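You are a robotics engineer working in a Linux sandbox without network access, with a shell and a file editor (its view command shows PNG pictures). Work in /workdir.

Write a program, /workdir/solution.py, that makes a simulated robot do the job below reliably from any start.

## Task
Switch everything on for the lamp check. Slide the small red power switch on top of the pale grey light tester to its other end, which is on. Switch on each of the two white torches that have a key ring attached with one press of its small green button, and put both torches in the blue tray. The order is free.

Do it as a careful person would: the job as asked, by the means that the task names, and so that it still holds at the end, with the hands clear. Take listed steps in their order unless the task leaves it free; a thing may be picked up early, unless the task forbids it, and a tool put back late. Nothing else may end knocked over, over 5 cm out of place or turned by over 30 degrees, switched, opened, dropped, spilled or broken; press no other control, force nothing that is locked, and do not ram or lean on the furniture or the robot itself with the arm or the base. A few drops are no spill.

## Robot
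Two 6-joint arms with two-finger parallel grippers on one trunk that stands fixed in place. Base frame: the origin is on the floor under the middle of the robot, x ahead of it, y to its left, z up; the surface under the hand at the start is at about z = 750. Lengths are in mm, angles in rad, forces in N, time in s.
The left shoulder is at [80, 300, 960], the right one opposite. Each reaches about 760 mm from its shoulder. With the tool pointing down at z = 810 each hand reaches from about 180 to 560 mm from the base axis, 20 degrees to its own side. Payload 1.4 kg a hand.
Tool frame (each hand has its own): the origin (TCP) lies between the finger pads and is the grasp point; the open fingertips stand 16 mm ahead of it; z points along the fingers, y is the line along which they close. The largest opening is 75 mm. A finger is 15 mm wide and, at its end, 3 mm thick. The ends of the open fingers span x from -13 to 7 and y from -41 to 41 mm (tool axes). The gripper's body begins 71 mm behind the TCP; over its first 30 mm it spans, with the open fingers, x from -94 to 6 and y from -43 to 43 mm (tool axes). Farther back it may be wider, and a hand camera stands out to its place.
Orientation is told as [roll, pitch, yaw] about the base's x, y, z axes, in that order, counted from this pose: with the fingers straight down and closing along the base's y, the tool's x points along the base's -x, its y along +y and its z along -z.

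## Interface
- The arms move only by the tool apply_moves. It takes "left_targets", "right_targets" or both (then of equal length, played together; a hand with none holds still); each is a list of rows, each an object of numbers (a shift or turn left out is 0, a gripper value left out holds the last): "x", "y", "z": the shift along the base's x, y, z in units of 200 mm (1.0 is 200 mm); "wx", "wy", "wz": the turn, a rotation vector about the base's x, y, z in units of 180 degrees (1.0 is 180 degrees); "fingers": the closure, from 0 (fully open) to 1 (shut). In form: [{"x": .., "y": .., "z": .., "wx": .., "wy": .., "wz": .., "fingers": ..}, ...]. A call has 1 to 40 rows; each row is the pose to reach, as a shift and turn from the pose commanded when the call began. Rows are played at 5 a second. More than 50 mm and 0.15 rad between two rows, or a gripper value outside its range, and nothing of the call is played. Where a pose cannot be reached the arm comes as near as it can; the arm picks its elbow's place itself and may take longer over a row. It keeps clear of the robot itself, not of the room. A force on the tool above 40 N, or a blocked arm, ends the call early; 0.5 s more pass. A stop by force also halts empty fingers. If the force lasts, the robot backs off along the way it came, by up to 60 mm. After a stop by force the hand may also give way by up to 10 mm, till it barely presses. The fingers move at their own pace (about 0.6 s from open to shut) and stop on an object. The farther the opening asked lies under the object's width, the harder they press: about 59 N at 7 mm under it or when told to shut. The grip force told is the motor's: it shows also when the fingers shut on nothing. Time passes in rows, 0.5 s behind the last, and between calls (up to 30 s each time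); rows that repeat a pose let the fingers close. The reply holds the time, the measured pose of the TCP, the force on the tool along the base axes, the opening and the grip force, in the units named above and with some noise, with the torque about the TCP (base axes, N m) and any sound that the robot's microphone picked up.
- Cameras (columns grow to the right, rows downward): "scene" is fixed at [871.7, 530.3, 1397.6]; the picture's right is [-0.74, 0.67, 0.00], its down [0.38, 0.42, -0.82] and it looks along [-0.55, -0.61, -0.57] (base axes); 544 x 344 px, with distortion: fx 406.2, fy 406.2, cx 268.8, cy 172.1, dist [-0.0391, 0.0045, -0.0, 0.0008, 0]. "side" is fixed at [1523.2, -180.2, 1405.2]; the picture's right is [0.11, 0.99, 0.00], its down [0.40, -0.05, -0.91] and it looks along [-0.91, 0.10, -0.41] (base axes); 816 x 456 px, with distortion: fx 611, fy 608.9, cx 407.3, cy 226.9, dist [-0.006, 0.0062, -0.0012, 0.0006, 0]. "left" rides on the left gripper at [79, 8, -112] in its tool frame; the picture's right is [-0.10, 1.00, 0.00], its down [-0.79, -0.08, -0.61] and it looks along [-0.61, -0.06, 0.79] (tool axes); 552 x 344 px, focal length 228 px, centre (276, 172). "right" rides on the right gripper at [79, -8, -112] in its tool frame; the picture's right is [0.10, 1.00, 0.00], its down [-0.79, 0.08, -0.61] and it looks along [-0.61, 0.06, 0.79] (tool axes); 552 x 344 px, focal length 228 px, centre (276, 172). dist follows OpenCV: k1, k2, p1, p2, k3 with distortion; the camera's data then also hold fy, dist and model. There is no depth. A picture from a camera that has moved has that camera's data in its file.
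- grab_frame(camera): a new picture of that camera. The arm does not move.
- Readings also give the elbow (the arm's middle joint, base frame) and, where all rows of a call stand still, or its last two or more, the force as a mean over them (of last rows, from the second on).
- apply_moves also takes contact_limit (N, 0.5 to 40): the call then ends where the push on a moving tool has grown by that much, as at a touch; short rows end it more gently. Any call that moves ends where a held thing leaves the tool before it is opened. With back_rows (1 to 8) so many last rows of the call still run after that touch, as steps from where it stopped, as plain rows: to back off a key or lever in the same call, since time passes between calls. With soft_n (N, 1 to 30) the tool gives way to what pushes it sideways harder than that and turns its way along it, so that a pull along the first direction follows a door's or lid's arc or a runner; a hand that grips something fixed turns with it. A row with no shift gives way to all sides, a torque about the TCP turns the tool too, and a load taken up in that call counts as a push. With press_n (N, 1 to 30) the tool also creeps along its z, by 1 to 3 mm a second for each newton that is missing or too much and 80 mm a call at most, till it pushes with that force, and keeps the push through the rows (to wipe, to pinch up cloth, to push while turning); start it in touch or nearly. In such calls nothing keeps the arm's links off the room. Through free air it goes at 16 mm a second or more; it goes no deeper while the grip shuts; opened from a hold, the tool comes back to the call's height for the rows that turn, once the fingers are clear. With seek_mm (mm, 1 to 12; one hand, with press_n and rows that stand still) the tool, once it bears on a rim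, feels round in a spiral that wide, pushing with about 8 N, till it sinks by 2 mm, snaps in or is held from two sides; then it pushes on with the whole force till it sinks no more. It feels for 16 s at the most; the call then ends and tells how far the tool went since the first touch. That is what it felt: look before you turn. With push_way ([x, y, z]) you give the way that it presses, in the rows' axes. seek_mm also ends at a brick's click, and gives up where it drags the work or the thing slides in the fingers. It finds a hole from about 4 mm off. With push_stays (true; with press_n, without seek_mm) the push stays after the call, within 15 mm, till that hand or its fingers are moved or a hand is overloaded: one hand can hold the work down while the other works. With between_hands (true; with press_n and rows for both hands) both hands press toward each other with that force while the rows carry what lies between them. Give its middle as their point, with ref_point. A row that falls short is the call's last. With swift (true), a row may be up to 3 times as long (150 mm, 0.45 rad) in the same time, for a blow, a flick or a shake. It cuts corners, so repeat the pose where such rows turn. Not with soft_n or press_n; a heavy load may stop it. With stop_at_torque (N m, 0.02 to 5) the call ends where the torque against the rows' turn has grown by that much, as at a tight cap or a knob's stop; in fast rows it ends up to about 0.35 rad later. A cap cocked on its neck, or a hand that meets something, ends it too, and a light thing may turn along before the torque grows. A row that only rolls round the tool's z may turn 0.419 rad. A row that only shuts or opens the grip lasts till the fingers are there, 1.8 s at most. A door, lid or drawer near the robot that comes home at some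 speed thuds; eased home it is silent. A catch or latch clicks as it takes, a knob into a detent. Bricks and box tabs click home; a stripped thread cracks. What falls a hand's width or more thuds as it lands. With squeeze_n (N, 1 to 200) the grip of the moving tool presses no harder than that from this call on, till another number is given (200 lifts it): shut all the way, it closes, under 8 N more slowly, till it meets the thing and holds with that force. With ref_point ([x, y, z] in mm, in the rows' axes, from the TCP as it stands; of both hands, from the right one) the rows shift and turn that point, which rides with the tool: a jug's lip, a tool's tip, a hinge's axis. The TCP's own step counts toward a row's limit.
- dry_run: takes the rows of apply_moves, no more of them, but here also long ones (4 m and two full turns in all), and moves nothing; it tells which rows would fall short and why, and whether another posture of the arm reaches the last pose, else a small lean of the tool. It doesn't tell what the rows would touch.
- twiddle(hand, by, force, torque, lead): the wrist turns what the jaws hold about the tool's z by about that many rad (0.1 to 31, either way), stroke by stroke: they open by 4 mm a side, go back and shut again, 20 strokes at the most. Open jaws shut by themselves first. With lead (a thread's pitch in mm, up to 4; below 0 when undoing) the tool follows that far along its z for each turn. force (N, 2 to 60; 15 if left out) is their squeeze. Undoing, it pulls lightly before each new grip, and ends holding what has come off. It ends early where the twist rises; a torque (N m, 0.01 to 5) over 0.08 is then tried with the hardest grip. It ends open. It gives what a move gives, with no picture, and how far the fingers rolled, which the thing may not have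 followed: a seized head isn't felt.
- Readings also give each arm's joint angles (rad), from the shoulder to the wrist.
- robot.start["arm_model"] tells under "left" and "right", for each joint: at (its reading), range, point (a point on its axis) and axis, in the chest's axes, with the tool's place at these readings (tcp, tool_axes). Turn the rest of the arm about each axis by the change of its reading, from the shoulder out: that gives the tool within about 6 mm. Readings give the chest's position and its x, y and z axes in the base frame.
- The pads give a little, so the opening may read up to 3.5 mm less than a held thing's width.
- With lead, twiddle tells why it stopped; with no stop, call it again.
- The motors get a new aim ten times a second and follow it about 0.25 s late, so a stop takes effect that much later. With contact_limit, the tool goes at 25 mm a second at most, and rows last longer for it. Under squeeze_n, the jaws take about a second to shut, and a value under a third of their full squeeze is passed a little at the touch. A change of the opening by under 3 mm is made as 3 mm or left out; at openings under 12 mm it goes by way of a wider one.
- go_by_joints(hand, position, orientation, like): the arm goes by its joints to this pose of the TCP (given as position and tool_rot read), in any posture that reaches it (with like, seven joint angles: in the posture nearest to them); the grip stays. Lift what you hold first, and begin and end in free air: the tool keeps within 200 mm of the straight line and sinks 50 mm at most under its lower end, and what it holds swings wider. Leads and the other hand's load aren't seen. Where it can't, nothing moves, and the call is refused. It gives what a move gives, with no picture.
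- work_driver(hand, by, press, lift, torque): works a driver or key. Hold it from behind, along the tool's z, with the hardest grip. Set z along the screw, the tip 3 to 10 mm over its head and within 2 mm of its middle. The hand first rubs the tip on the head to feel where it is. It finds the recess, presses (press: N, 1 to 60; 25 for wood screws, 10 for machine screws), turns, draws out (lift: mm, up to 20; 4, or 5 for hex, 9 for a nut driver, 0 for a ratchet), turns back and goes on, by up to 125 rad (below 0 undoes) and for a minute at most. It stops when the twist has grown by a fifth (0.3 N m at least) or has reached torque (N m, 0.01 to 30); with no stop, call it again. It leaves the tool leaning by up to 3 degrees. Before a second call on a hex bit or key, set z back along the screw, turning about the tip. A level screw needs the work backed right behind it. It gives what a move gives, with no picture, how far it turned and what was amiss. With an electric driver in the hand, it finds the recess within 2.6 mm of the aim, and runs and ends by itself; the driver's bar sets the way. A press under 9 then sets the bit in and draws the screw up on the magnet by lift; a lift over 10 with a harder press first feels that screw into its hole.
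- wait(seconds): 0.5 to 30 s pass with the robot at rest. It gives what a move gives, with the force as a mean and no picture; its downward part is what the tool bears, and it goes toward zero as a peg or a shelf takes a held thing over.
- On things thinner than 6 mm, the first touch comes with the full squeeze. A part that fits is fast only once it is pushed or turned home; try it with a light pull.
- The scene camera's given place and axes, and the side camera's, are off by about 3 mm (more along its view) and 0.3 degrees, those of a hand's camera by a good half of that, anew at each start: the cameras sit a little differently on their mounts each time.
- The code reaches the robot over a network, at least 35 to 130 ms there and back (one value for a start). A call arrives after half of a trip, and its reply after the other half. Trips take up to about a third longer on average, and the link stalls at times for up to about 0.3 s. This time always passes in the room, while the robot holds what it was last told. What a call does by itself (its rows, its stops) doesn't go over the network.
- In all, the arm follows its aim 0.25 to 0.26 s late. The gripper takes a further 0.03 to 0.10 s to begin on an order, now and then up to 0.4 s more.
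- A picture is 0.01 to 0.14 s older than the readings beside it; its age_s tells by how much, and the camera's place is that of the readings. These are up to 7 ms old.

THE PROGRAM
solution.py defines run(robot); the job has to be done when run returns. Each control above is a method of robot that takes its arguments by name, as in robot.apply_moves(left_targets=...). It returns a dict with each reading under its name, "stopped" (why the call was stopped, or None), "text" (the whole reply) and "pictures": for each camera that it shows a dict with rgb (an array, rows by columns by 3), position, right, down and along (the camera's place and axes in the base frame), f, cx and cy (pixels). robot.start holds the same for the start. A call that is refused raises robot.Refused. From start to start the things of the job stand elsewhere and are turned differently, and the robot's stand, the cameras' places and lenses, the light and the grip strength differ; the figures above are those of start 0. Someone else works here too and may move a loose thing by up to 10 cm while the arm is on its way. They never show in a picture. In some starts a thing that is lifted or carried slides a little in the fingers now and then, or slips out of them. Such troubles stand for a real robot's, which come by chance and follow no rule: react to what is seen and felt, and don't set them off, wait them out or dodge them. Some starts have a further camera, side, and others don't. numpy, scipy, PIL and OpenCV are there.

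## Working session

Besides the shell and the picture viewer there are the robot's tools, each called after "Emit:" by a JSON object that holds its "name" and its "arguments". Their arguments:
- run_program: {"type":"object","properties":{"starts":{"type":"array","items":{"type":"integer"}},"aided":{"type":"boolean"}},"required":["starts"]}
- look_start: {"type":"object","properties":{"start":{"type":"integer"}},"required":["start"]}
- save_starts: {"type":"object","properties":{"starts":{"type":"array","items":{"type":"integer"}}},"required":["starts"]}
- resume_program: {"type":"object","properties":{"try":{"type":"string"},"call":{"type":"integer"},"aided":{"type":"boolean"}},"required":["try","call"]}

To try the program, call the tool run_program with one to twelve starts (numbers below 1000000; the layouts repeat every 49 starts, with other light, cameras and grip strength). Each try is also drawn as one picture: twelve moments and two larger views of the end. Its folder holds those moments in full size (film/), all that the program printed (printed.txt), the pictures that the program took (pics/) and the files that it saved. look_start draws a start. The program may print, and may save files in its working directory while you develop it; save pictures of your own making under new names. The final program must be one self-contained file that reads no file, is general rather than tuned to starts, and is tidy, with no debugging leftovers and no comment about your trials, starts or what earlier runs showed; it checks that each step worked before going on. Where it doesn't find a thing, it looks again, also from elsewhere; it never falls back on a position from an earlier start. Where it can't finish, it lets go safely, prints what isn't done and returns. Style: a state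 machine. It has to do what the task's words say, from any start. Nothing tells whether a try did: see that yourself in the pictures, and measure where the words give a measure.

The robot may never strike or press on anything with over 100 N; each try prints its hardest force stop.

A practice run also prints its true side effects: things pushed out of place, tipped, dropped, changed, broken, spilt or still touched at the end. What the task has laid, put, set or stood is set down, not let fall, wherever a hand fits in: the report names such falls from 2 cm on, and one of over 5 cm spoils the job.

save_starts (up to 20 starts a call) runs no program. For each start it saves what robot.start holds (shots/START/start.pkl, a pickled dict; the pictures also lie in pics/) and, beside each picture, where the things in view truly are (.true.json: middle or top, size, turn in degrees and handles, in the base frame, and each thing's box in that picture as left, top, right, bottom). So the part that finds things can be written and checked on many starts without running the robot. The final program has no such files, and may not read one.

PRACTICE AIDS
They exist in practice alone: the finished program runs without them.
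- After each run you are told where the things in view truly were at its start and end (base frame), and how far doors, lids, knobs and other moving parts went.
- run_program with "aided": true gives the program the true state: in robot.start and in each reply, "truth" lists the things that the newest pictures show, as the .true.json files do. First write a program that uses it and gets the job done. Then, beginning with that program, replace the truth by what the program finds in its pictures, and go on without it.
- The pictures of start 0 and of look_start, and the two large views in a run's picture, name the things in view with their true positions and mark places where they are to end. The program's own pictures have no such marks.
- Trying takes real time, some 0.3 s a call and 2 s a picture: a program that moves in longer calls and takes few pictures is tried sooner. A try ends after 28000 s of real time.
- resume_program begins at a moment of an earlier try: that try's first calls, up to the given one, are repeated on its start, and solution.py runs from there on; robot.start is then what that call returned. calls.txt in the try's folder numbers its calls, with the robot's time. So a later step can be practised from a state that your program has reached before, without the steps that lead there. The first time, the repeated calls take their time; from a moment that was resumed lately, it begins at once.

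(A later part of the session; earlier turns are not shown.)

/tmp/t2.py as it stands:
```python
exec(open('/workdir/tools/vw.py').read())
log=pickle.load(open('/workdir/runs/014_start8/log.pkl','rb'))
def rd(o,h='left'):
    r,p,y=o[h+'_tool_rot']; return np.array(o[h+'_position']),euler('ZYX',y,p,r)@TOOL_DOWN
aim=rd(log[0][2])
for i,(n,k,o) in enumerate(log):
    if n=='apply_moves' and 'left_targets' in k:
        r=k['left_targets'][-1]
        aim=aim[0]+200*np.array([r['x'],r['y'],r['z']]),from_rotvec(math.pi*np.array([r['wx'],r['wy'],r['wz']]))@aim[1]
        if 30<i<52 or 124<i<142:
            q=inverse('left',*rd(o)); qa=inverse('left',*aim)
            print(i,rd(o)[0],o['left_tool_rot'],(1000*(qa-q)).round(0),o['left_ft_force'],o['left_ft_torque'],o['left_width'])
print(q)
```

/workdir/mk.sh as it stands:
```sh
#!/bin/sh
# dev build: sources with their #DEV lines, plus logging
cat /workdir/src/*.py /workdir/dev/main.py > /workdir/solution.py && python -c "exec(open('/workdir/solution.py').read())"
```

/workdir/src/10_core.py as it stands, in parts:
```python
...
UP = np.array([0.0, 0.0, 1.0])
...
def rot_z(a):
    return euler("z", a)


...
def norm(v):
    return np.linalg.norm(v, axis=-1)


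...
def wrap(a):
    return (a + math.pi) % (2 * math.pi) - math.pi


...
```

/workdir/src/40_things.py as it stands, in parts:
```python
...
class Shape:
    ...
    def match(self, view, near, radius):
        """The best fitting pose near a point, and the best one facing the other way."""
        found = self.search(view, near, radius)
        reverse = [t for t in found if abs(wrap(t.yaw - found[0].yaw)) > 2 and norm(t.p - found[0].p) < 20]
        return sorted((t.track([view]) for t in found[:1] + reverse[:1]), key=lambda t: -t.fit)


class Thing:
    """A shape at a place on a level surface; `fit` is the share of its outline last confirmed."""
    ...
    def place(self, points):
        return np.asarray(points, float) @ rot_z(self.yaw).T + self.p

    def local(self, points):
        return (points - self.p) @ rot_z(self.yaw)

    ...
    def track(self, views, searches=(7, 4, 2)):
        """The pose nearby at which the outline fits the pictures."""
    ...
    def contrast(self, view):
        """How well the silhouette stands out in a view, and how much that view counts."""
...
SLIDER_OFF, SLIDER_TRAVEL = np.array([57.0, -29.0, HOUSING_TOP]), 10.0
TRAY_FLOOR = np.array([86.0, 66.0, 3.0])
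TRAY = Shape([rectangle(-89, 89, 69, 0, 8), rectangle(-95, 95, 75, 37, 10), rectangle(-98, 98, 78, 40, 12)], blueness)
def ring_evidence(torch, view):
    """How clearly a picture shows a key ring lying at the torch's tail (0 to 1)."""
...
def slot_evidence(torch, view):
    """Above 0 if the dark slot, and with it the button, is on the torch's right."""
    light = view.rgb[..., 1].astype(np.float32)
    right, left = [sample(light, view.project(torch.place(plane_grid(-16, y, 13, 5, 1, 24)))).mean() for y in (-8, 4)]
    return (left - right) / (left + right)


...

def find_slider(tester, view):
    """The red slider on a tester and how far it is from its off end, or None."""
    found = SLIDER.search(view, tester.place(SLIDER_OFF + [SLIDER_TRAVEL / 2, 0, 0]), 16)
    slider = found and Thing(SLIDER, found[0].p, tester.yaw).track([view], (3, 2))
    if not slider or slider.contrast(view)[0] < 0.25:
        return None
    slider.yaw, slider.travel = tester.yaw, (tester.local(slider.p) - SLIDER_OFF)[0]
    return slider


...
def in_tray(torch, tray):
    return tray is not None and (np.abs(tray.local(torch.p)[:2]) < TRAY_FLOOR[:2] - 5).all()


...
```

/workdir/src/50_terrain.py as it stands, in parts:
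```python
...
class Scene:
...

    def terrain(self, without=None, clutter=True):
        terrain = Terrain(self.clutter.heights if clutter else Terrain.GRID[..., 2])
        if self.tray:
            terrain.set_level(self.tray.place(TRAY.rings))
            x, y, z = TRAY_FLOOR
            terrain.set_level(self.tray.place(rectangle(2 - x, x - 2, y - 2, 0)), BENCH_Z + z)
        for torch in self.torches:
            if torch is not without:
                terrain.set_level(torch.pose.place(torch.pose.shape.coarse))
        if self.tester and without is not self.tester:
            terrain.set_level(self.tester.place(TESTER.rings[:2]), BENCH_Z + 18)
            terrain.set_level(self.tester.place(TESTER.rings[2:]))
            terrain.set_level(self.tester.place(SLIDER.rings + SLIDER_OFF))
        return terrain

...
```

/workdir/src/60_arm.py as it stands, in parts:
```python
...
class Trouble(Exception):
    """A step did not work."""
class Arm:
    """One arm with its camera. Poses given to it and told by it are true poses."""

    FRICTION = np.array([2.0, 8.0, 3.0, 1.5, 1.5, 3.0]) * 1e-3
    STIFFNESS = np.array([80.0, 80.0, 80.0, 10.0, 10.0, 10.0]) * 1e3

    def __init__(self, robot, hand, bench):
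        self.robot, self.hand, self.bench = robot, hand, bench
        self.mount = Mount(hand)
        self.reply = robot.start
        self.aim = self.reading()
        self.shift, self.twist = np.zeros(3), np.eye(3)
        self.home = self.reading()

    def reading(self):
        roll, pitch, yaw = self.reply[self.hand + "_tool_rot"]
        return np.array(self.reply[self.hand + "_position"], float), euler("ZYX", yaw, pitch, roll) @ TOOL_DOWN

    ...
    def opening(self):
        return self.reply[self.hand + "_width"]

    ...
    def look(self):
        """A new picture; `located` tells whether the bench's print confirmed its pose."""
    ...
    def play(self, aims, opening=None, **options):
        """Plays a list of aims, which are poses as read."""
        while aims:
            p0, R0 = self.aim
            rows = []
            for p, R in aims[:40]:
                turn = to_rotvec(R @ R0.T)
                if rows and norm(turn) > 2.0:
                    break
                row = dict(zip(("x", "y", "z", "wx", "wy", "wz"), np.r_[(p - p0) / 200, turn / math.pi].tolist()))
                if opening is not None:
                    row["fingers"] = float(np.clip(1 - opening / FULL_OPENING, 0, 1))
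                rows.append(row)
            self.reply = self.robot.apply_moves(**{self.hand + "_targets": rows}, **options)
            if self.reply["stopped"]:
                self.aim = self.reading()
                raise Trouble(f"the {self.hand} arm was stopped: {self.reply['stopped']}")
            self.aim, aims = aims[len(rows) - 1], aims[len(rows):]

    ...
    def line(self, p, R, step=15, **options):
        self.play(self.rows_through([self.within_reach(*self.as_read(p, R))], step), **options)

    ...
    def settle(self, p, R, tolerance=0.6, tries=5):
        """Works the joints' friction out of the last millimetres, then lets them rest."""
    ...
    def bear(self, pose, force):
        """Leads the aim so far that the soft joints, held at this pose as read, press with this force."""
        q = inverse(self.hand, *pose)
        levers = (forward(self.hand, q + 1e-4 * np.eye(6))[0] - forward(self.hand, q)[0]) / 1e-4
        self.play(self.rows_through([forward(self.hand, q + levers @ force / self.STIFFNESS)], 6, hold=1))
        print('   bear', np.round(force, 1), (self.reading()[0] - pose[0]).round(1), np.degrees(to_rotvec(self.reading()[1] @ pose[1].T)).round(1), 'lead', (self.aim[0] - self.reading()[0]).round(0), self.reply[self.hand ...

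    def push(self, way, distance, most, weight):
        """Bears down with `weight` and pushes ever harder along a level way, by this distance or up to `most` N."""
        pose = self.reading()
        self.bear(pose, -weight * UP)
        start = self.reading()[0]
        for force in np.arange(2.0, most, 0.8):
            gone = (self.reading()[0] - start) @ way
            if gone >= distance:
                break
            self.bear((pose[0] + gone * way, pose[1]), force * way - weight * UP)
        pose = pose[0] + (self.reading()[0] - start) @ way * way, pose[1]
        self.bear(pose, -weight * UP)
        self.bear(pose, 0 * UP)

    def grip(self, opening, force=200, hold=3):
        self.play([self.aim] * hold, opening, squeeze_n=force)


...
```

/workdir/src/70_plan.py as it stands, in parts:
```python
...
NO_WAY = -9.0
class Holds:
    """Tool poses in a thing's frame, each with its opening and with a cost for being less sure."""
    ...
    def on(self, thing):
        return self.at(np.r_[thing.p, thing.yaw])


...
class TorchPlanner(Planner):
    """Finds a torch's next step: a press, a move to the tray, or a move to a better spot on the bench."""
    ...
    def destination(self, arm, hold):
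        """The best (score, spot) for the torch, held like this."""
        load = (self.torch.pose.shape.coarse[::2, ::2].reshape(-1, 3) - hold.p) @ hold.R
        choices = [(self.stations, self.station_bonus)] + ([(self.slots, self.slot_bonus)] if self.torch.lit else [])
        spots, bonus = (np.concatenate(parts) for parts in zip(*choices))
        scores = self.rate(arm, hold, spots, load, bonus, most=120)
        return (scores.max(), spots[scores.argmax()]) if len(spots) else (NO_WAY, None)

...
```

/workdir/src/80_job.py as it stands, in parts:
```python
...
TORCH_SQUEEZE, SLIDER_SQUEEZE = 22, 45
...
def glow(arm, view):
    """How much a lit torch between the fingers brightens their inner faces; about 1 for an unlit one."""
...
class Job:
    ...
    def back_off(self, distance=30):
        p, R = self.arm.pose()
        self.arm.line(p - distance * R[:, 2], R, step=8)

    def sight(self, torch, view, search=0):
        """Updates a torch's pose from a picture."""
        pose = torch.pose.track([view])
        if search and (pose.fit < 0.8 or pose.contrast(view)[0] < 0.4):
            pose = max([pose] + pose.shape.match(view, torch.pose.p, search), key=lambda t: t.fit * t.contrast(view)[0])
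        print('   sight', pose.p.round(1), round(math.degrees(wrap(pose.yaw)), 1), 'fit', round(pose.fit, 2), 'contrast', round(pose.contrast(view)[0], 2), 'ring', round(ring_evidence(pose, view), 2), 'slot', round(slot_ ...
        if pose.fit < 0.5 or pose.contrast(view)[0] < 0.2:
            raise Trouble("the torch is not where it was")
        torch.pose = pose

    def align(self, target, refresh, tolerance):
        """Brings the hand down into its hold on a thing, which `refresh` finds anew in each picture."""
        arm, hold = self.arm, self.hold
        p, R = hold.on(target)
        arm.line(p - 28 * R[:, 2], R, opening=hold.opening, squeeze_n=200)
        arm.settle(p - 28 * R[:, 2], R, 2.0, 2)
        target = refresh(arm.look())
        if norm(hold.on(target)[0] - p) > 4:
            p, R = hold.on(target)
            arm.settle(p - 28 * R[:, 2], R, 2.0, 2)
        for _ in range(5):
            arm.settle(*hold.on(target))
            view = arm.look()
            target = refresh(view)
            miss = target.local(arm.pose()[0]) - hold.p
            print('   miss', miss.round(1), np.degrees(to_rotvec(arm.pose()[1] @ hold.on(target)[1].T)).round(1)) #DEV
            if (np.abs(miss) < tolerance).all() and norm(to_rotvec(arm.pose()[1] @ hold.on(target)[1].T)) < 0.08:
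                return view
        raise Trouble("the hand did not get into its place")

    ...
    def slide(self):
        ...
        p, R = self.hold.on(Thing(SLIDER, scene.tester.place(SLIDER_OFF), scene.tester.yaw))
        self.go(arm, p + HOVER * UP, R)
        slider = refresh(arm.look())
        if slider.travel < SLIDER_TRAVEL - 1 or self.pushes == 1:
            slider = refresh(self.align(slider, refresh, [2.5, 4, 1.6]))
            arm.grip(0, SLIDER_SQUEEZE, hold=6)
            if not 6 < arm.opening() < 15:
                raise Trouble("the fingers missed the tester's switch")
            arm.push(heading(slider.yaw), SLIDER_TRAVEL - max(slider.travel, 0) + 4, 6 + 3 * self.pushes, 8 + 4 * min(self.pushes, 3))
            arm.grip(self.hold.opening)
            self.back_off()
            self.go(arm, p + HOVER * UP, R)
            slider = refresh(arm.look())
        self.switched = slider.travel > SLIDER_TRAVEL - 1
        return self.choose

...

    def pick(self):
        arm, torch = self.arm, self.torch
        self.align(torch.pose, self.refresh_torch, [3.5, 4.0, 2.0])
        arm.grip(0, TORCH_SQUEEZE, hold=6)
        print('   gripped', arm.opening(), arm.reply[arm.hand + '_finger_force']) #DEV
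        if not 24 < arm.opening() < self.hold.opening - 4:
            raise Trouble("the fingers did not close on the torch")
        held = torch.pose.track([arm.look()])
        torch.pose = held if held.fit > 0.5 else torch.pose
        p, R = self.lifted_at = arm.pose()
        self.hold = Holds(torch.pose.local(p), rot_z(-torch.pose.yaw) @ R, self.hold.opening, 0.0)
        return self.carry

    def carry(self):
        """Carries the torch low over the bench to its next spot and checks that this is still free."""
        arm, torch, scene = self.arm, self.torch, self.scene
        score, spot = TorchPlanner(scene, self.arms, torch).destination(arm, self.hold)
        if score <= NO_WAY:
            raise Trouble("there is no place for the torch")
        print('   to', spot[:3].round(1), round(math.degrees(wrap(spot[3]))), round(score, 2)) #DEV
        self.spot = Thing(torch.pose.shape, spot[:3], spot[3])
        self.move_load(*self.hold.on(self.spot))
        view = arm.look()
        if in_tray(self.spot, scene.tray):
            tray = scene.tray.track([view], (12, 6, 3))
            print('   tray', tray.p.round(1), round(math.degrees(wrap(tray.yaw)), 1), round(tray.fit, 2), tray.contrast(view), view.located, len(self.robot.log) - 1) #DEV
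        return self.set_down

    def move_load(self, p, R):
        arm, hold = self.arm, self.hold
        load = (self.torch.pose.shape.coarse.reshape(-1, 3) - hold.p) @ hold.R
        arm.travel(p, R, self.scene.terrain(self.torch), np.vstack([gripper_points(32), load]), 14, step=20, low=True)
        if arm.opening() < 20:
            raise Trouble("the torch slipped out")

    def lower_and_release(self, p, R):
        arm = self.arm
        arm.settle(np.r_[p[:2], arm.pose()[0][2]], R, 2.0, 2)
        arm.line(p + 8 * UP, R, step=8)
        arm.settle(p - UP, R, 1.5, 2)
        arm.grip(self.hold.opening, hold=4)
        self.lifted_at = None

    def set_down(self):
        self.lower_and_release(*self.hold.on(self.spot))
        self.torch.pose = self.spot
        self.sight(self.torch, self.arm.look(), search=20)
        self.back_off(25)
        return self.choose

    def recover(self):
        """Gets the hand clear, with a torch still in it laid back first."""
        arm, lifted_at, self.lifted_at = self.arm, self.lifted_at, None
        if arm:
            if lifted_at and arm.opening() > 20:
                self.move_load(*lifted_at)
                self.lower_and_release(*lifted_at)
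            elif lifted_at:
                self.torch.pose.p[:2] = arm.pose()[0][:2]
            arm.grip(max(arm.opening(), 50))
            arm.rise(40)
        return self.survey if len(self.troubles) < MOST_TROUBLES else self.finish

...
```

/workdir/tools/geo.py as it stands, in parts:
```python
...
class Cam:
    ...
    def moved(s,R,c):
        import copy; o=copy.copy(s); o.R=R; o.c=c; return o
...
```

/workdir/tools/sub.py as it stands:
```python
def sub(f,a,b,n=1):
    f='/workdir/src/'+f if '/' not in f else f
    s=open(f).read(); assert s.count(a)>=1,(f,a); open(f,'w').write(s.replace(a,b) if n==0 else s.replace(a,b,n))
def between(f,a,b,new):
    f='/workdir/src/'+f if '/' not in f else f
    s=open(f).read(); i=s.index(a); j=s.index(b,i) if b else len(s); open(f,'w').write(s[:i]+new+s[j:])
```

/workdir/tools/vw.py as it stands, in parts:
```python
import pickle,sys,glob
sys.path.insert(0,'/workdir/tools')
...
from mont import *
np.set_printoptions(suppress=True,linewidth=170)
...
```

```bash
cd /workdir; cat runs/015_start8/dbg.txt
```

```text
chart scene 2 (array([-3. ,  2.1,  0.4]), array([-0.1 ,  0.18,  0.01]))
chart side 2 (array([-4.7,  0.9, -1.6]), array([-0.11,  0.07, -0.07]))
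[0] survey
    [(array([439.4, 300.7, 750. ]), -1.3), (array([ 443.2, -114.6,  750. ]), -5.2), (array([385.6,  82.1, 750. ]), 64.1), (array([519.4, 100.9, 750. ]), -102.9)] [False, False]
[32] choose
[32] slide
   tester [439.5 299.1 750. ] -0.1 0.99 (array([496.5, 270.4, 812. ]), 0.1, 0.96) True 16
   tester [439.  299.2 750. ] -0.3 0.91 (array([496.5, 270.3, 812. ]), 0.6, 1.0) True 20
   tester [438.4 299.4 750. ] -0.4 0.73 (array([496.2, 270.4, 812. ]), 1.0, 1.0) True 27
   miss [ 0.1 -0.3 -0.2] [0.1 0.  0.3]
   tester [438.4 299.4 750. ] -0.4 0.73 (array([496.2, 270.4, 812. ]), 1.0, 1.0) True 27
   bear [ -0.  -0. -12.] [-0.7  0.3 -2.7] [-0.1  0.1  0.1] lead [-26.   1. -31.] [0.6, 0.2, 10.8] 11.2
   bear [  2.  -0. -12.] [ 0.   0.1 -2.4] [-0.   0.2 -0. ] lead [-11.   1. -28.] [-0.9, -0.7, 11.3] 11.2
   bear [  2.8  -0.  -12. ] [-0.3  0.8 -2.3] [-0.   0.1  0.1] lead [ -5.  -0. -27.] [0.9, -0.7, 12.0] 11.2
   bear [  3.6  -0.  -12. ] [-0.6  0.5 -2.4] [-0.   0.2 -0. ] lead [  2.  -0. -26.] [-4.4, 0.6, 10.4] 11.2
   bear [  4.4  -0.  -12. ] [-0.3  0.3 -2.2] [-0.   0.1 -0. ] lead [  8.  -0. -24.] [-1.6, 0.3, 11.0] 11.2
   bear [  5.2  -0.  -12. ] [-0.8  0.4 -2.1] [-0.   0.2 -0. ] lead [ 14.  -0. -23.] [-6.4, 0.4, 10.9] 11.2
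   bear [  6.  -0. -12.] [-0.3  0.8 -2. ] [-0.   0.1  0.1] lead [ 20.  -1. -21.] [-4.6, -1.2, 11.6] 11.2
   bear [  6.8  -0.1 -12. ] [-0.4  1.4 -2. ] [0.1 0.1 0.1] lead [ 26.  -2. -19.] [-6.6, 0.9, 11.6] 11.2
   bear [  7.6  -0.1 -12. ] [-0.2  1.3 -1.9] [ 0.1 -0.1  0.1] lead [ 32.  -2. -17.] [-5.0, -0.1, 11.3] 11.2
   bear [  8.4  -0.1 -12. ] [-0.5  1.4 -1.9] [ 0.1 -0.2  0.2] lead [ 38.  -2. -14.] [-9.2, 1.2, 10.4] 11.2
   bear [ -0.  -0. -12.] [-2.5 -0.2 -2.8] [-0.1  0.5 -0. ] lead [-24.   2. -31.] [-2.1, 0.4, 11.1] 11.2
   bear [0. 0. 0.] [-2.   0.2  0.1] [-0.   0.2 -0. ] lead [ 2. -0. -0.] [-2.3, 1.5, -0.2] 11.2
   tester [439.4 299.  750. ] -0.1 0.95 (array([497.5, 270.3, 812. ]), 1.1, 1.0) True 45
[84] choose
[84] slide
   tester [439.4 299.  750. ] -0.2 0.93 (array([497.3, 270.3, 812. ]), 1.0, 0.98) True 47
   tester [439. 299. 750.] -0.2 0.87 (array([497.2, 270.3, 812. ]), 1.4, 1.0) True 51
   tester [438.3 299.2 750. ] -0.3 0.78 (array([497.2, 270.3, 812. ]), 2.0, 1.0) True 58
   miss [-0.5 -0.4 -0.9] [-0.1  0.2 -0.1]
   tester [438.3 299.2 750. ] -0.3 0.76 (array([497.2, 270.3, 812. ]), 2.1, 0.98) True 58
   bear [ -0.  -0. -16.] [-1.1 -0.6 -3.9] [-0.1  0.1 -0.1] lead [-34.   2. -40.] [-1.6, -0.4, 14.4] 11.2
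   bear [  2.  -0. -16.] [-0.5 -0.1 -3.6] [-0.1 -0.  -0. ] lead [-19.   1. -38.] [-1.8, 0.3, 14.2] 11.2
   bear [  2.8  -0.  -16. ] [-0.8  0.2 -3.5] [-0.   0.2  0. ] lead [-13.   1. -37.] [-1.6, -0.2, 14.7] 11.2
   bear [  3.6  -0.  -16. ] [-1.   0.4 -3.6] [-0.   0.3  0. ] lead [ -7.   1. -36.] [-7.7, 1.3, 13.6] 11.2
   bear [  4.4  -0.  -16. ] [-0.6  0.6 -3.3] [-0.   0.2  0. ] lead [ -1.   0. -35.] [-3.3, 0.0, 13.5] 11.2
   bear [  5.2  -0.  -16. ] [-1.   0.4 -3.3] [-0.   0.3  0. ] lead [  6.   0. -34.] [-7.3, 1.5, 13.9] 11.2
   bear [  6.  -0. -16.] [-0.8  0.4 -3.2] [-0.   0.2  0. ] lead [ 12.  -0. -32.] [-3.7, 0.5, 15.7] 11.2
   bear [  6.8  -0.  -16. ] [-0.9  0.8 -3.1] [-0.   0.1  0.1] lead [ 18.  -1. -30.] [-6.8, 0.3, 13.6] 11.2
   bear [  7.6  -0.  -16. ] [-0.7  0.9 -2.9] [-0.   0.   0.1] lead [ 24.  -1. -29.] [-4.3, -0.4, 15.4] 11.2
   bear [  8.4  -0.  -16. ] [-0.9  0.8 -3. ] [-0.   0.   0.1] lead [ 30.  -1. -26.] [-12.5, -0.1, 13.8] 11.2
   bear [  9.2  -0.1 -16. ] [ 0.1  0.9 -2.7] [0.1 0.  0.1] lead [ 35.  -1. -25.] [-6.0, 0.8, 15.3] 11.2
   bear [ 10.   -0.1 -16. ] [-0.6  0.7 -2.7] [ 0.1 -0.1  0.1] lead [ 42.  -1. -22.] [-11.9, 0.8, 13.7] 11.2
   bear [ 10.8  -0.1 -16. ] [ 0.   0.8 -2.6] [ 0.1 -0.1  0.1] lead [ 47.  -2. -20.] [-6.4, -0.1, 15.1] 11.2
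   bear [ 11.6  -0.1 -16. ] [-0.3  1.  -2.4] [ 0.1 -0.2  0.1] lead [ 53.  -2. -18.] [-12.0, 1.5, 13.9] 11.2
   bear [ -0.  -0. -16.] [-3.1  0.  -3.9] [-0.1  0.6 -0. ] lead [-33.   2. -41.] [1.7, -1.1, 14.2] 11.2
   bear [0. 0. 0.] [-2.3  0.   0. ] [-0.   0.2  0. ] lead [ 2. -0.  0.] [-3.0, 0.1, -0.2] 11.2
   tester [439.4 299.1 750. ] -0.3 0.92 (array([501.3, 270.2, 812. ]), 5.0, 0.98) True 80
[134] choose
[134] slide
   tester [439.5 299.1 750. ] -0.3 0.94 (array([501.4, 270.2, 812. ]), 5.0, 0.98) True 82
   tester [438.9 299.1 750. ] -0.3 0.84 (array([501.2, 270.3, 812. ]), 5.4, 1.0) True 86
   tester [438.3 299.1 750. ] -0.2 0.71 (array([501.2, 270.2, 812. ]), 6.0, 1.0) True 93
   miss [ 0.4 -0.1 -0.8] [ 0.  -0.1 -0.2]
   tester [438.3 299.1 750. ] -0.2 0.72 (array([501.2, 270.2, 812. ]), 6.0, 1.0) True 93
   bear [ -0.  -0. -20.] [-1.2  0.1 -4.8] [-0.1  0.2 -0. ] lead [-45.   2. -50.] [0.6, -1.1, 17.1] 11.1
   bear [  2.  -0. -20.] [-0.5  0.1 -4.4] [-0.1  0.1  0.1] lead [-30.   2. -49.] [0.9, -0.1, 18.2] 11.1
   bear [  2.8  -0.  -20. ] [-1.1  0.2 -4.5] [-0.   0.1 -0. ] lead [-23.   2. -48.] [-4.6, 0.6, 17.6] 11.1
   bear [  3.6  -0.  -20. ] [-0.8  0.4 -4.3] [-0.   0.1  0.1] lead [-17.   1. -48.] [-1.3, 0.5, 18.7] 11.1
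   bear [  4.4  -0.  -20. ] [-0.9  0.7 -4.4] [-0.   0.3  0.1] lead [-11.   1. -46.] [-6.6, 0.7, 16.4] 11.1
   bear [  5.2  -0.  -20. ] [-0.9  0.9 -4.2] [-0.   0.3  0.1] lead [ -5.   0. -45.] [-6.3, 0.2, 17.4] 11.1
   bear [  6.  -0. -20.] [-0.9  1.  -4.1] [-0.   0.4  0.1] lead [  1.  -0. -44.] [-3.4, 0.1, 17.1] 11.1
   bear [  6.8  -0.  -20. ] [-1.1  0.6 -4.1] [0.1 0.3 0.1] lead [  8.   0. -43.] [-5.8, 0.7, 18.2] 11.1
   bear [  7.6  -0.  -20. ] [-0.9  0.9 -4.1] [0.1 0.4 0.1] lead [ 14.  -0. -41.] [-9.4, 0.7, 16.8] 11.1
   bear [  8.4  -0.  -20. ] [-0.8  1.  -4.1] [0.1 0.3 0.1] lead [ 20.  -1. -39.] [-7.0, 0.8, 17.7] 11.1
   bear [  9.2  -0.  -20. ] [-0.9  1.  -4.1] [0.1 0.2 0.1] lead [ 26.  -1. -37.] [-11.7, 0.3, 17.6] 11.1
   bear [ 10.  -0. -20.] [-0.6  1.3 -4. ] [0.1 0.2 0.1] lead [ 31.  -1. -35.] [-9.2, 0.7, 18.7] 11.1
   bear [ 10.8  -0.  -20. ] [-0.2  1.3 -3.7] [0.2 0.2 0.2] lead [ 37.  -1. -33.] [-12.7, 1.4, 16.6] 11.1
   bear [ 11.6  -0.  -20. ] [-0.5  1.6 -3.8] [0.2 0.1 0.3] lead [ 43.  -2. -31.] [-9.5, 0.0, 19.1] 11.1
   bear [ 12.4  -0.  -20. ] [-0.7  1.6 -3.9] [0.2 0.1 0.3] lead [ 49.  -2. -29.] [-12.9, -0.1, 18.4] 11.1
   bear [ 13.2  -0.1 -20. ] [ 0.2  1.9 -3.7] [0.2 0.  0.3] lead [ 54.  -2. -26.] [-10.2, 1.0, 19.1] 11.1
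   bear [ 14.   -0.1 -20. ] [-0.1  2.2 -3.5] [0.2 0.  0.3] lead [ 61.  -3. -24.] [-15.3, 1.3, 16.9] 11.1
   bear [ -0.  -0. -20.] [-3.5 -0.2 -5.1] [-0.   1.   0.1] lead [-43.   3. -52.] [2.2, -0.8, 18.2] 11.1
   bear [0. 0. 0.] [-2.9  0.1 -0.3] [0.1 0.5 0.1] lead [ 3. -0.  0.] [0.0, -0.7, -0.2] 11.1
   tester [439.6 299.  750. ] -0.2 0.94 (array([506.6, 270.2, 812. ]), 10.1, 0.94) True 118
[190] choose
   plan press right [ 8.  0. 15.] ease 0.23
   sight [385.7  82.1 750. ] 63.9 fit 0.95 contrast 0.82 ring 0.41 slot 0.38 glow 1.08 True 121
[199] press
   sight [385.7  82.1 750. ] 63.9 fit 0.94 contrast 0.74 ring 0.97 slot 0.33 glow 0.91 True 125
   sight [385.6  82.  750. ] 63.9 fit 0.89 contrast 0.54 ring 0.98 slot 0.23 glow 1.19 True 132
   miss [-2.2 -2.   1.9] [-0.4  0.1 -0.3]
   sight [385.6  82.  750. ] 63.9 fit 0.9 contrast 0.56 ring 0.96 slot 0.24 glow 1.14 True 139
   miss [ 0.8 -0.6  0.4] [ 0.2 -0.1 -0. ]
   >> 140 apply_moves ['heard: click']
   pressed 29.3 7.5
   sight [385.1  81.8 750. ] 62.3 fit 0.89 contrast 0.54 ring 0.88 slot 0.22 glow 2.76 True 142
[226] choose
   plan pick left [180.   0.  20.] ease 0.3
   sight [384.8  81.2 750. ] 62.0 fit 0.94 contrast 0.62 ring 1.0 slot 0.3 glow 1.05 True 148
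[239] pick
   sight [384.9  81.4 750. ] 62.4 fit 1.0 contrast 0.71 ring 0.98 slot 0.29 glow 0.88 True 152
   sight [385.2  81.8 750. ] 62.2 fit 0.97 contrast 0.64 ring 0.88 slot 0.21 glow 1.33 True 159
   miss [ 0.3 -0.3 -0.5] [ 0.2 -0.2  0.4]
   gripped 31.1 17.5
[255] carry
   to [ 407.4 -111.3  753. ] 130 0.95
   tray [ 443.4 -114.2  750. ] -5.2 1.0 (0.87875843, 0.5426977567290024) True 163
[260] set_down
   sight [ 409.  -113.6  753. ] 127.1 fit 0.81 contrast 0.68 ring 0.22 slot 0.09 glow 1.06 True 172
[274] choose
   plan press left [ 8.  0. 15.] ease 0.3
   sight [519.1 100.1 750. ] -102.6 fit 0.98 contrast 0.85 ring 1.0 slot 0.36 glow 1.06 True 176
[280] press
   sight [519.2 100.  750. ] -102.7 fit 0.97 contrast 0.84 ring 0.96 slot 0.36 glow 1.13 True 181
   sight [519.  100.1 750. ] -102.7 fit 0.91 contrast 0.74 ring 0.85 slot 0.33 glow 1.26 True 188
   miss [-2.5  1.8  1.7] [ 0.  -0.   0.3]
   sight [519.   99.9 750. ] -102.8 fit 0.91 contrast 0.76 ring 0.88 slot 0.33 glow 1.24 True 195
   miss [-0.3 -0.2  1.5] [0.1 0.  0. ]
   >> 196 apply_moves ['heard: click']
   pressed 29.5 4.0
   sight [519.4 100.4 750. ] -103.8 fit 0.92 contrast 0.76 ring 0.78 slot 0.34 glow 2.7 True 198
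[309] choose
   plan pick left [-0. 10. 20.] ease 0.3
   sight [519.7 100.1 750. ] -103.6 fit 0.96 contrast 0.81 ring 0.97 slot 0.37 glow 1.03 True 202
[312] pick
   sight [519.5 100.1 750. ] -103.6 fit 0.96 contrast 0.79 ring 1.0 slot 0.44 glow 2.16 True 206
   sight [519.2  99.4 750. ] -103.9 fit 0.94 contrast 0.65 ring 0.92 slot 0.36 glow 2.83 True 210
   miss [-3.   0.5  0.3] [-0.1 -0.1  0.5]
   gripped 30.2 17.8
[324] carry
   to [481.1 -96.  753. ] -65 0.74
   tray [ 443.6 -115.2  750. ] -5.3 0.81 (0.80125207, 0.7374513900549721) True 214
[330] set_down
   sight [ 482.3 -101.4  753. ] -63.5 fit 0.73 contrast 0.56 ring 0.03 slot 0.31 glow 2.17 True 222
[344] choose
[344] survey
    [(array([439.6, 299.2, 750. ]), -0.5), (array([ 442.6, -115.7,  750. ]), -5.2), (array([481.6, -94.3, 753. ]), -62.3), (array([ 409.7, -117. ,  753. ]), 126.7)] [True, True]
[369] choose
[369] finish
Done.
```

View /workdir/runs/015_start8/film.png

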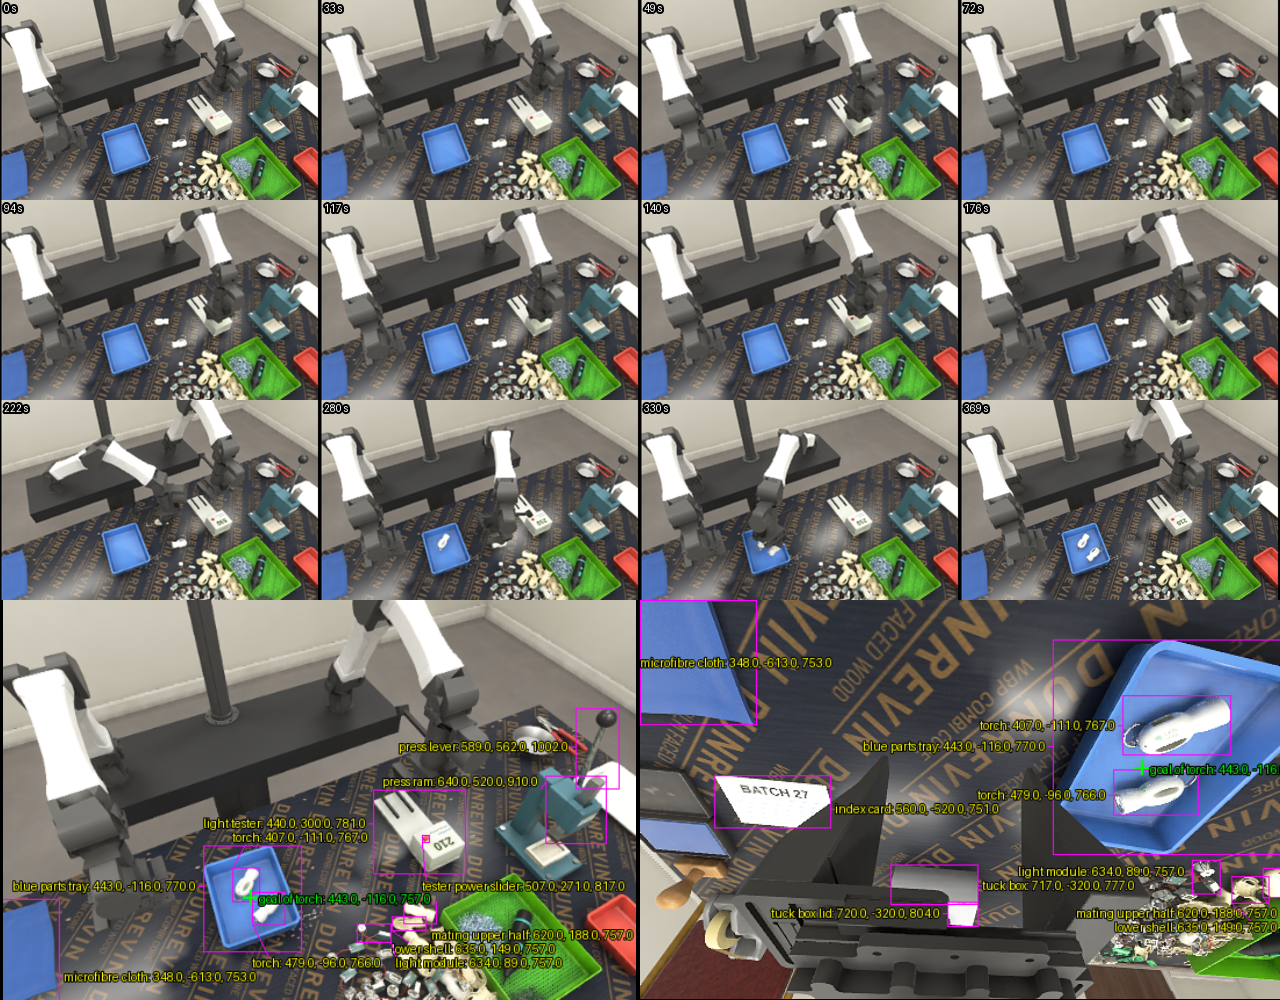

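```bash
cd /workdir; sed -e 's/014_start8/015_start8/; s/30<i<52 or 124<i<142/27<i<42 or 58<i<76 or 93<i<115/' /tmp/t2.py > /tmp/t3.py; python /tmp/t3.py
```

```text
28 [493.2 268.4 831.8] [0.023, -0.245, 0.014] [-0.  2. -4.  5. -2. -0.] [0.5, 0.1, 0.0] [-0.01, 0.01, -0.03] 11.2
29 [492.5 268.7 829.1] [0.021, -0.243, 0.016] [-1. 59. 31. 26. -2. -1.] [0.6, 0.2, 10.8] [-0.04, 0.05, -0.01] 11.2
30 [493.2 268.5 829.4] [0.023, -0.242, 0.014] [  0.  53.  29. -28.  -2.  -2.] [-0.9, -0.7, 11.3] [-0.09, 0.08, -0.01] 11.2
31 [493.6 269.2 829.5] [0.023, -0.244, 0.015] [ -1.  55.  21. -43.  -1.  -2.] [0.9, -0.7, 12.0] [-0.03, 0.1, 0.02] 11.2
32 [493.7 268.9 829.4] [0.023, -0.242, 0.014] [  0.  53.  19. -65.   0.  -3.] [-4.4, 0.6, 10.4] [-0.11, 0.06, 0.04] 11.2
33 [494.1 268.7 829.6] [0.023, -0.244, 0.014] [  1.  52.  15. -83.   1.  -2.] [-1.6, 0.3, 11.0] [-0.09, 0.16, -0.04] 11.2
34 [494.  268.8 829.7] [0.023, -0.242, 0.014] [   1.   52.   12. -104.    2.   -3.] [-6.4, 0.4, 10.9] [-0.12, 0.06, 0.0] 11.2
35 [494.4 269.2 829.8] [0.023, -0.244, 0.015] [   0.   50.    8. -122.    3.   -3.] [-4.6, -1.2, 11.6] [-0.06, 0.22, 0.02] 11.2
36 [494.7 269.8 829.8] [0.025, -0.244, 0.015] [  -0.   50.    4. -141.    2.   -3.] [-6.6, 0.9, 11.6] [-0.08, 0.25, -0.02] 11.2
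37 [495.2 269.7 829.9] [0.024, -0.246, 0.016] [   0.   49.   -1. -158.    3.   -3.] [-5.0, -0.1, 11.3] [-0.03, 0.33, 0.0] 11.2
38 [495.4 269.8 829.9] [0.024, -0.248, 0.018] [   0.   51.   -9. -174.    4.   -1.] [-9.2, 1.2, 10.4] [-0.06, 0.37, -0.04] 11.2
39 [493.6 268.2 829. ] [0.021, -0.237, 0.014] [-0. 61. 29. 20. -1. -1.] [-2.1, 0.4, 11.1] [-0.03, 0.04, 0.01] 11.2
40 [494.1 268.6 831.9] [0.023, -0.241, 0.014] [-0.  4. -6. -2.  0. -0.] [-2.3, 1.5, -0.2] [0.02, -0.04, 0.01] 11.2
41 [494.3 268.7 832.2] [0.023, -0.243, 0.014] [-0.  6. -8.  0.  0. -0.] [-2.7, 0.5, -0.4] [0.0, 0.0, 0.0] 34.2
59 [493.6 269.3 831.8] [0.021, -0.241, 0.014] [ 1. -2.  0. -1. -2.  1.] [0.4, -1.2, -0.3] [0.03, 0.0, 0.01] 11.2
60 [492.5 268.7 827.9] [0.019, -0.239, 0.012] [ 1. 80. 39. 35. -3. -3.] [-1.6, -0.4, 14.4] [-0.01, 0.05, -0.01] 11.2
61 [493.1 269.2 828.2] [0.019, -0.241, 0.014] [  0.  77.  32. -13.  -1.  -2.] [-1.8, 0.3, 14.2] [-0.01, 0.08, 0.01] 11.2
62 [493.4 269.5 828.3] [0.021, -0.237, 0.014] [  1.  73.  33. -39.  -1.  -2.] [-1.6, -0.2, 14.7] [-0.03, 0.11, 0.01] 11.2
63 [493.5 269.7 828.2] [0.021, -0.235, 0.014] [  0.  71.  31. -61.  -0.  -3.] [-7.7, 1.3, 13.6] [0.02, -0.01, 0.03] 11.2
64 [494.  269.9 828.5] [0.021, -0.237, 0.014] [  0.  70.  28. -79.   1.  -3.] [-3.3, 0.0, 13.5] [0.0, 0.12, 0.04] 11.2
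65 [494.1 269.7 828.5] [0.021, -0.235, 0.014] [   1.   69.   25. -101.    2.   -3.] [-7.3, 1.5, 13.9] [0.01, 0.05, -0.02] 11.2
66 [494.4 269.7 828.6] [0.021, -0.237, 0.014] [   1.   69.   20. -118.    2.   -3.] [-3.7, 0.5, 15.7] [0.03, 0.23, -0.01] 11.2
67 [494.6 270.1 828.7] [0.021, -0.239, 0.016] [   1.   70.   13. -134.    3.   -2.] [-6.8, 0.3, 13.6] [0.01, 0.15, -0.03] 11.2
68 [495.  270.2 828.9] [0.021, -0.241, 0.016] [   1.   70.    8. -151.    4.   -2.] [-4.3, -0.4, 15.4] [0.03, 0.32, -0.03] 11.2
69 [495.2 270.1 828.8] [0.021, -0.241, 0.016] [   1.   69.    4. -170.    4.   -2.] [-12.5, -0.1, 13.8] [-0.02, 0.18, 0.01] 11.2
70 [496.4 270.2 829.1] [0.023, -0.241, 0.016] [   2.   65.    8. -193.    3.   -2.] [-6.0, 0.8, 15.3] [-0.06, 0.5, 0.03] 11.2
71 [496.9 270.  829.1] [0.023, -0.243, 0.016] [   3.   68.   -3. -207.    4.   -1.] [-11.9, 0.8, 13.7] [-0.05, 0.46, 0.0] 11.2
72 [498.  270.1 829.2] [0.023, -0.243, 0.016] [   3.   65.   -2. -229.    5.   -2.] [-6.4, -0.1, 15.1] [-0.07, 0.52, -0.04] 11.2
73 [498.8 270.3 829.4] [0.023, -0.244, 0.016] [   3.   66.   -9. -246.    6.   -2.] [-12.0, 1.5, 13.9] [-0.03, 0.58, 0.0] 11.2
74 [496.8 269.3 827.9] [0.019, -0.231, 0.014] [-1. 82. 39. 27. -2. -2.] [1.7, -1.1, 14.2] [-0.03, 0.15, 0.05] 11.2
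75 [497.6 269.3 831.8] [0.021, -0.237, 0.014] [ 0.  5. -8. -1.  0.  0.] [-3.0, 0.1, -0.2] [0.02, -0.07, 0.05] 11.2
94 [498.3 268.5 832.1] [0.021, -0.246, 0.01] [ 0.  0. -2.  1. -0.  0.] [0.1, -0.3, 0.3] [-0.02, 0.02, 0.0] 11.1
95 [497.1 268.6 827.3] [0.019, -0.242, 0.01] [-1. 99. 53. 43. -4. -3.] [0.6, -1.1, 17.1] [0.0, 0.16, -0.03] 11.1
96 [497.8 268.6 827.7] [0.019, -0.244, 0.012] [-0. 96. 46. -6. -2. -1.] [0.9, -0.1, 18.2] [-0.05, 0.12, 0.01] 11.1
97 [497.9 268.7 827.6] [0.021, -0.244, 0.01] [  1.  97.  39. -23.  -3.  -2.] [-4.6, 0.6, 17.6] [-0.07, 0.03, 0.02] 11.1
98 [498.3 268.9 827.8] [0.021, -0.244, 0.012] [  0.  95.  38. -44.  -2.  -1.] [-1.3, 0.5, 18.7] [-0.01, 0.19, -0.04] 11.1
99 [498.6 269.2 827.7] [0.021, -0.241, 0.012] [  0.  91.  39. -68.  -1.  -2.] [-6.6, 0.7, 16.4] [-0.06, 0.01, 0.01] 11.1
100 [498.9 269.4 827.9] [0.021, -0.241, 0.012] [ -0.  90.  36. -88.   0.  -2.] [-6.3, 0.2, 17.4] [-0.03, 0.07, -0.03] 11.1
101 [499.2 269.5 828. ] [0.021, -0.239, 0.012] [  -0.   87.   36. -111.    1.   -2.] [-3.4, 0.1, 17.1] [0.02, 0.28, -0.01] 11.1
102 [499.3 269.1 828. ] [0.023, -0.241, 0.011] [   2.   88.   29. -127.   -0.   -2.] [-5.8, 0.7, 18.2] [-0.06, 0.32, 0.0] 11.1
103 [499.6 269.4 828. ] [0.023, -0.239, 0.012] [   1.   85.   30. -151.    1.   -2.] [-9.4, 0.7, 16.8] [-0.12, 0.15, 0.03] 11.1
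104 [500.  269.5 828. ] [0.022, -0.241, 0.012] [   1.   85.   24. -167.    3.   -2.] [-7.0, 0.8, 17.7] [-0.05, 0.33, 0.0] 11.1
105 [500.3 269.5 828. ] [0.022, -0.242, 0.012] [   2.   85.   18. -184.    4.   -2.] [-11.7, 0.3, 17.6] [-0.08, 0.31, -0.01] 11.1
106 [500.9 269.8 828.1] [0.022, -0.242, 0.012] [   1.   83.   17. -205.    5.   -3.] [-9.2, 0.7, 18.7] [-0.05, 0.44, -0.02] 11.1
107 [501.9 269.8 828.4] [0.024, -0.242, 0.012] [   2.   81.   17. -227.    4.   -3.] [-12.7, 1.4, 16.6] [-0.06, 0.5, 0.01] 11.1
108 [502.6 270.1 828.3] [0.025, -0.244, 0.014] [   2.   82.    9. -242.    3.   -1.] [-9.5, 0.0, 19.1] [-0.08, 0.53, 0.01] 11.1
109 [503.1 270.1 828.2] [0.025, -0.244, 0.014] [   3.   82.    4. -260.    4.   -1.] [-12.9, -0.1, 18.4] [-0.03, 0.63, -0.01] 11.1
110 [504.5 270.4 828.4] [0.025, -0.246, 0.014] [   2.   80.    4. -279.    5.   -2.] [-10.2, 1.0, 19.1] [-0.07, 0.66, 0.04] 11.1
111 [505.6 270.7 828.6] [0.025, -0.246, 0.014] [   2.   80.   -1. -298.    6.   -2.] [-15.3, 1.3, 16.9] [-0.06, 0.72, 0.0] 11.1
112 [503.3 268.3 827. ] [0.021, -0.229, 0.011] [ 0. 98. 59. 27. -5. -0.] [2.2, -0.8, 18.2] [-0.02, 0.19, -0.01] 11.1
113 [503.9 268.6 831.8] [0.023, -0.238, 0.011] [ 1.  3. -6. -5. -2.  2.] [0.0, -0.7, -0.2] [-0.04, 0.04, 0.05] 11.1
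114 [504.1 268.8 831.9] [0.023, -0.238, 0.011] [ 0.  3. -5. -6. -2.  1.] [-1.3, 0.2, 1.4] [-0.07, 0.07, 0.0] 34.2
[-0.07800431  0.71739869  1.4287173   0.76037271  0.04387139 -0.08657255]
```

```bash
cd /workdir; python - <<'E'
import sys; sys.path.insert(0,'tools')
from sub import *
between('60_arm.py','    def push(self','    def grip(self','''    def push(self, way, distance, most, weight):
        """Bears down with `weight` and pushes along a level way, by this distance or with up to `most` N."""
        p, R = self.reading()
        self.bear((p, R), -weight * UP)
        start, force, gone = self.reading()[0], 5.0, 0.0
        while gone - self.FLEX * force < distance and force < most:
            self.bear((p + gone * way, R), force * way - weight * UP)
            step = (self.reading()[0] - start) @ way - gone
            gone, force = gone + step, force + 1.5 * (step < 1.5)
            print('   gone', round(gone, 1), round(gone - self.FLEX * force, 1)) #DEV
        for load in (weight, 0):
            self.bear((p + (gone - self.FLEX * force / 2) * way, R), -load * UP)

''')
sub('60_arm.py','''10.0, 10.0, 10.0]) * 1e3
''','''10.0, 10.0, 10.0]) * 1e3
    FLEX = 0.22
''')
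sub('60_arm.py','''        self.home = self.reading()
''','''        self.home = self.reading()
        self.clicks = 0
''')
sub('60_arm.py','''            if self.reply["stopped"]:''','''            self.clicks += "click" in self.reply["text"]
            if self.reply["stopped"]:''')
sub('80_job.py','SLIDER_TRAVEL - max(slider.travel, 0) + 4, 6 + 3 * self.pushes, 8 + 4 * min(self.pushes, 3))','SLIDER_TRAVEL - slider.travel + 2.5, 18 + 2 * self.pushes, 12 + 2 * self.pushes)')
sub('40_things.py','TRAY_FLOOR = np.array([86.0, 66.0, 3.0])','TRAY_FLOOR = np.array([86.0, 66.0, 4.0])')
between('80_job.py','    def pick(self):','    def move_load(self','''    def pick(self):
        arm, torch = self.arm, self.torch
        self.align(torch.pose, self.refresh_torch, [3.5, 4.0, 2.0])
        arm.clicks = 0
        arm.grip(0, TORCH_SQUEEZE, hold=6)
        print('   gripped', arm.opening(), arm.reply[arm.hand + '_finger_force']) #DEV
        if not 24 < arm.opening() < self.hold.opening - 4:
            raise Trouble("the fingers did not close on the torch")
        self.gauge(torch.pose, arm.look())
        self.lifted_at = arm.pose()
        return self.carry

    def gauge(self, expected, view):
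        """Measures how the torch sits in the hand."""
        held = expected.track([view])
        print('   gauge', expected.local(held.p).round(1), round(math.degrees(held.yaw - expected.yaw), 1), round(held.fit, 2), view.located, len(self.robot.log) - 1) #DEV
        held = held if held.fit > 0.5 else expected
        p, R = self.arm.pose()
        self.hold = Holds(held.local(p), rot_z(-held.yaw) @ R, self.hold.opening, 0.0)

    def carry(self):
        """Carries the torch low over the bench to its next spot; a tray that has moved is followed."""
        arm, torch, scene = self.arm, self.torch, self.scene
        score, spot = TorchPlanner(scene, self.arms, torch).destination(arm, self.hold)
        if score <= NO_WAY:
            raise Trouble("there is no place for the torch")
        print('   to', spot[:3].round(1), round(math.degrees(wrap(spot[3]))), round(score, 2)) #DEV
        self.spot = Thing(torch.pose.shape, spot[:3], spot[3])
        p, R = self.hold.on(self.spot)
        self.move_load(p, R)
        arm.settle(np.r_[p[:2], arm.pose()[0][2]], R, 2.0, 2)
        view = arm.look()
        self.gauge(Thing(torch.pose.shape, self.spot.p + arm.pose()[0] - p, self.spot.yaw), view)
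        if in_tray(self.spot, scene.tray):
            tray = relocate(scene.tray, view)
            print('   tray', tray and (tray.p.round(1), round(math.degrees(wrap(tray.yaw)), 1), round(tray.fit, 2), tray.contrast(view))) #DEV
            if not tray:
                raise Trouble("the tray is not where it was")
            if scene.move_tray(tray) > 6:
                return self.carry
        return self.set_down

''')
between('80_job.py','    def lower_and_release(self','    def recover(self','''    def lower_and_release(self, p, R):
        arm = self.arm
        arm.line(p + 8 * UP, R, step=8)
        arm.settle(p - UP, R, 1.5, 2)
        arm.grip(self.hold.opening, hold=4)
        self.lifted_at = None
        if arm.clicks:
            self.torch.lit = False

    def set_down(self):
        self.lower_and_release(*self.hold.on(self.spot))
        self.torch.pose = self.spot
        self.sight(self.torch, self.arm.look(), search=20)
        self.back_off(25)
        return self.choose

''')
between('80_job.py','    def sight(self','    def align(self','''    def sight(self, torch, view, search=0):
        """Updates a torch's pose from a picture."""
        pose = relocate(torch.pose, view, search)
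        if not pose:
            raise Trouble("the torch is not where it was")
        print('   sight', pose.p.round(1), round(math.degrees(wrap(pose.yaw)), 1), 'fit', round(pose.fit, 2), 'contrast', round(pose.contrast(view)[0], 2), 'ring', round(ring_evidence(pose, view), 2), 'slot', round(slot_evidence(pose, view), 2), 'glow', round(glow(self.arm, view), 2), view.located, len(self.robot.log) - 1) #DEV
        torch.pose = pose

''')
sub('80_job.py','relocate(scene.tray, view)','relocate(scene.tray, view, 110)')
sub('40_things.py','''def find_slider(''','''def relocate(thing, view, radius=0):
    """The thing's pose in a new picture, sought within a radius if it has moved; None if it is not there."""
    pose = thing.track([view])
    if radius and (pose.fit < 0.7 or pose.contrast(view)[0] < 0.4):
        pose = max([pose] + thing.shape.match(view, thing.p, radius), key=lambda t: t.fit * t.contrast(view)[0])
    return pose if pose.fit > 0.5 and pose.contrast(view)[0] > 0.2 else None


def find_slider(''')
sub('50_terrain.py','''    def terrain(self,''','''    def move_tray(self, tray):
        """Takes in the tray's new pose, with the torches in it, and tells how far its rim has moved."""
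        old, self.tray = self.tray, tray
        tray.yaw = old.yaw + wrap(2 * (tray.yaw - old.yaw)) / 2
        for torch in self.torches:
            if in_tray(torch.pose, old):
                torch.pose = Thing(torch.pose.shape, tray.place(old.local(torch.pose.p)),
                                   torch.pose.yaw + tray.yaw - old.yaw)
        return norm(tray.place(TRAY.coarse) - old.place(TRAY.coarse)).max()

    def terrain(self,''')
E
./mk.sh; grep -c click runs/015_start8/dbg.txt; python - <<'E'
import pickle
log=pickle.load(open('/workdir/runs/015_start8/log.pkl','rb'))
print(log[140][2]['text']); print(log[140][2].keys())
E
```

```text
2
time: 222.4
left_position: [401.8, 300.2, 893.3]
left_tool_rot: [0.028, -0.07, 0.019]
left_ft_force: [3.5, 0.4, -0.1]
left_mean force: [3.43, -0.21, -0.13]
left_ft_torque: [0.01, -0.02, 0.06]
left_width: 74.8
left_finger_force: 0.1
left_joint angles: [0.01, 0.412, 0.0, 1.663, 0.997, 1.602, 0.03]
left_elbow: [185.8, 299.1, 1202.0]
right_position: [395.2, 74.5, 775.2]
right_tool_rot: [0.056, -0.188, 1.223]
right_ft_force: [0.8, 1.5, -0.3]
right_mean force: [1.54, 1.31, 0.12]
right_ft_torque: [-0.02, 0.03, 0.02]
right_width: 29.3
right_finger_force: 7.5
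right_joint angles: [0.833, 1.133, 0.0, 0.887, 0.969, 1.447, -0.387]
right_elbow: [234.0, -108.2, 1072.0]
right joints allow a turn about the tool's z of: [2.443, -1.571]
chest position: [-0.2, -0.0, 960.0]
chest axes: [[1.0, 0.0, 0.0], [0.0, 1.0, 0.0], [0.0, 0.0, 1.0]]
heard: click
dict_keys(['stopped', 'text', 'time', 'left_position', 'left_tool_rot', 'left_ft_force', 'left_mean force', 'left_ft_torque', 'left_width', 'left_finger_force', 'left_joint angles', 'left_elbow', 'right_position', 'right_tool_rot', 'right_ft_force', 'right_mean force', 'right_ft_torque', 'right_width', 'right_finger_force', 'right_joint angles', 'right_elbow', "right joints allow a turn about the tool's z of", 'chest position', 'chest axes', 'heard'])
```

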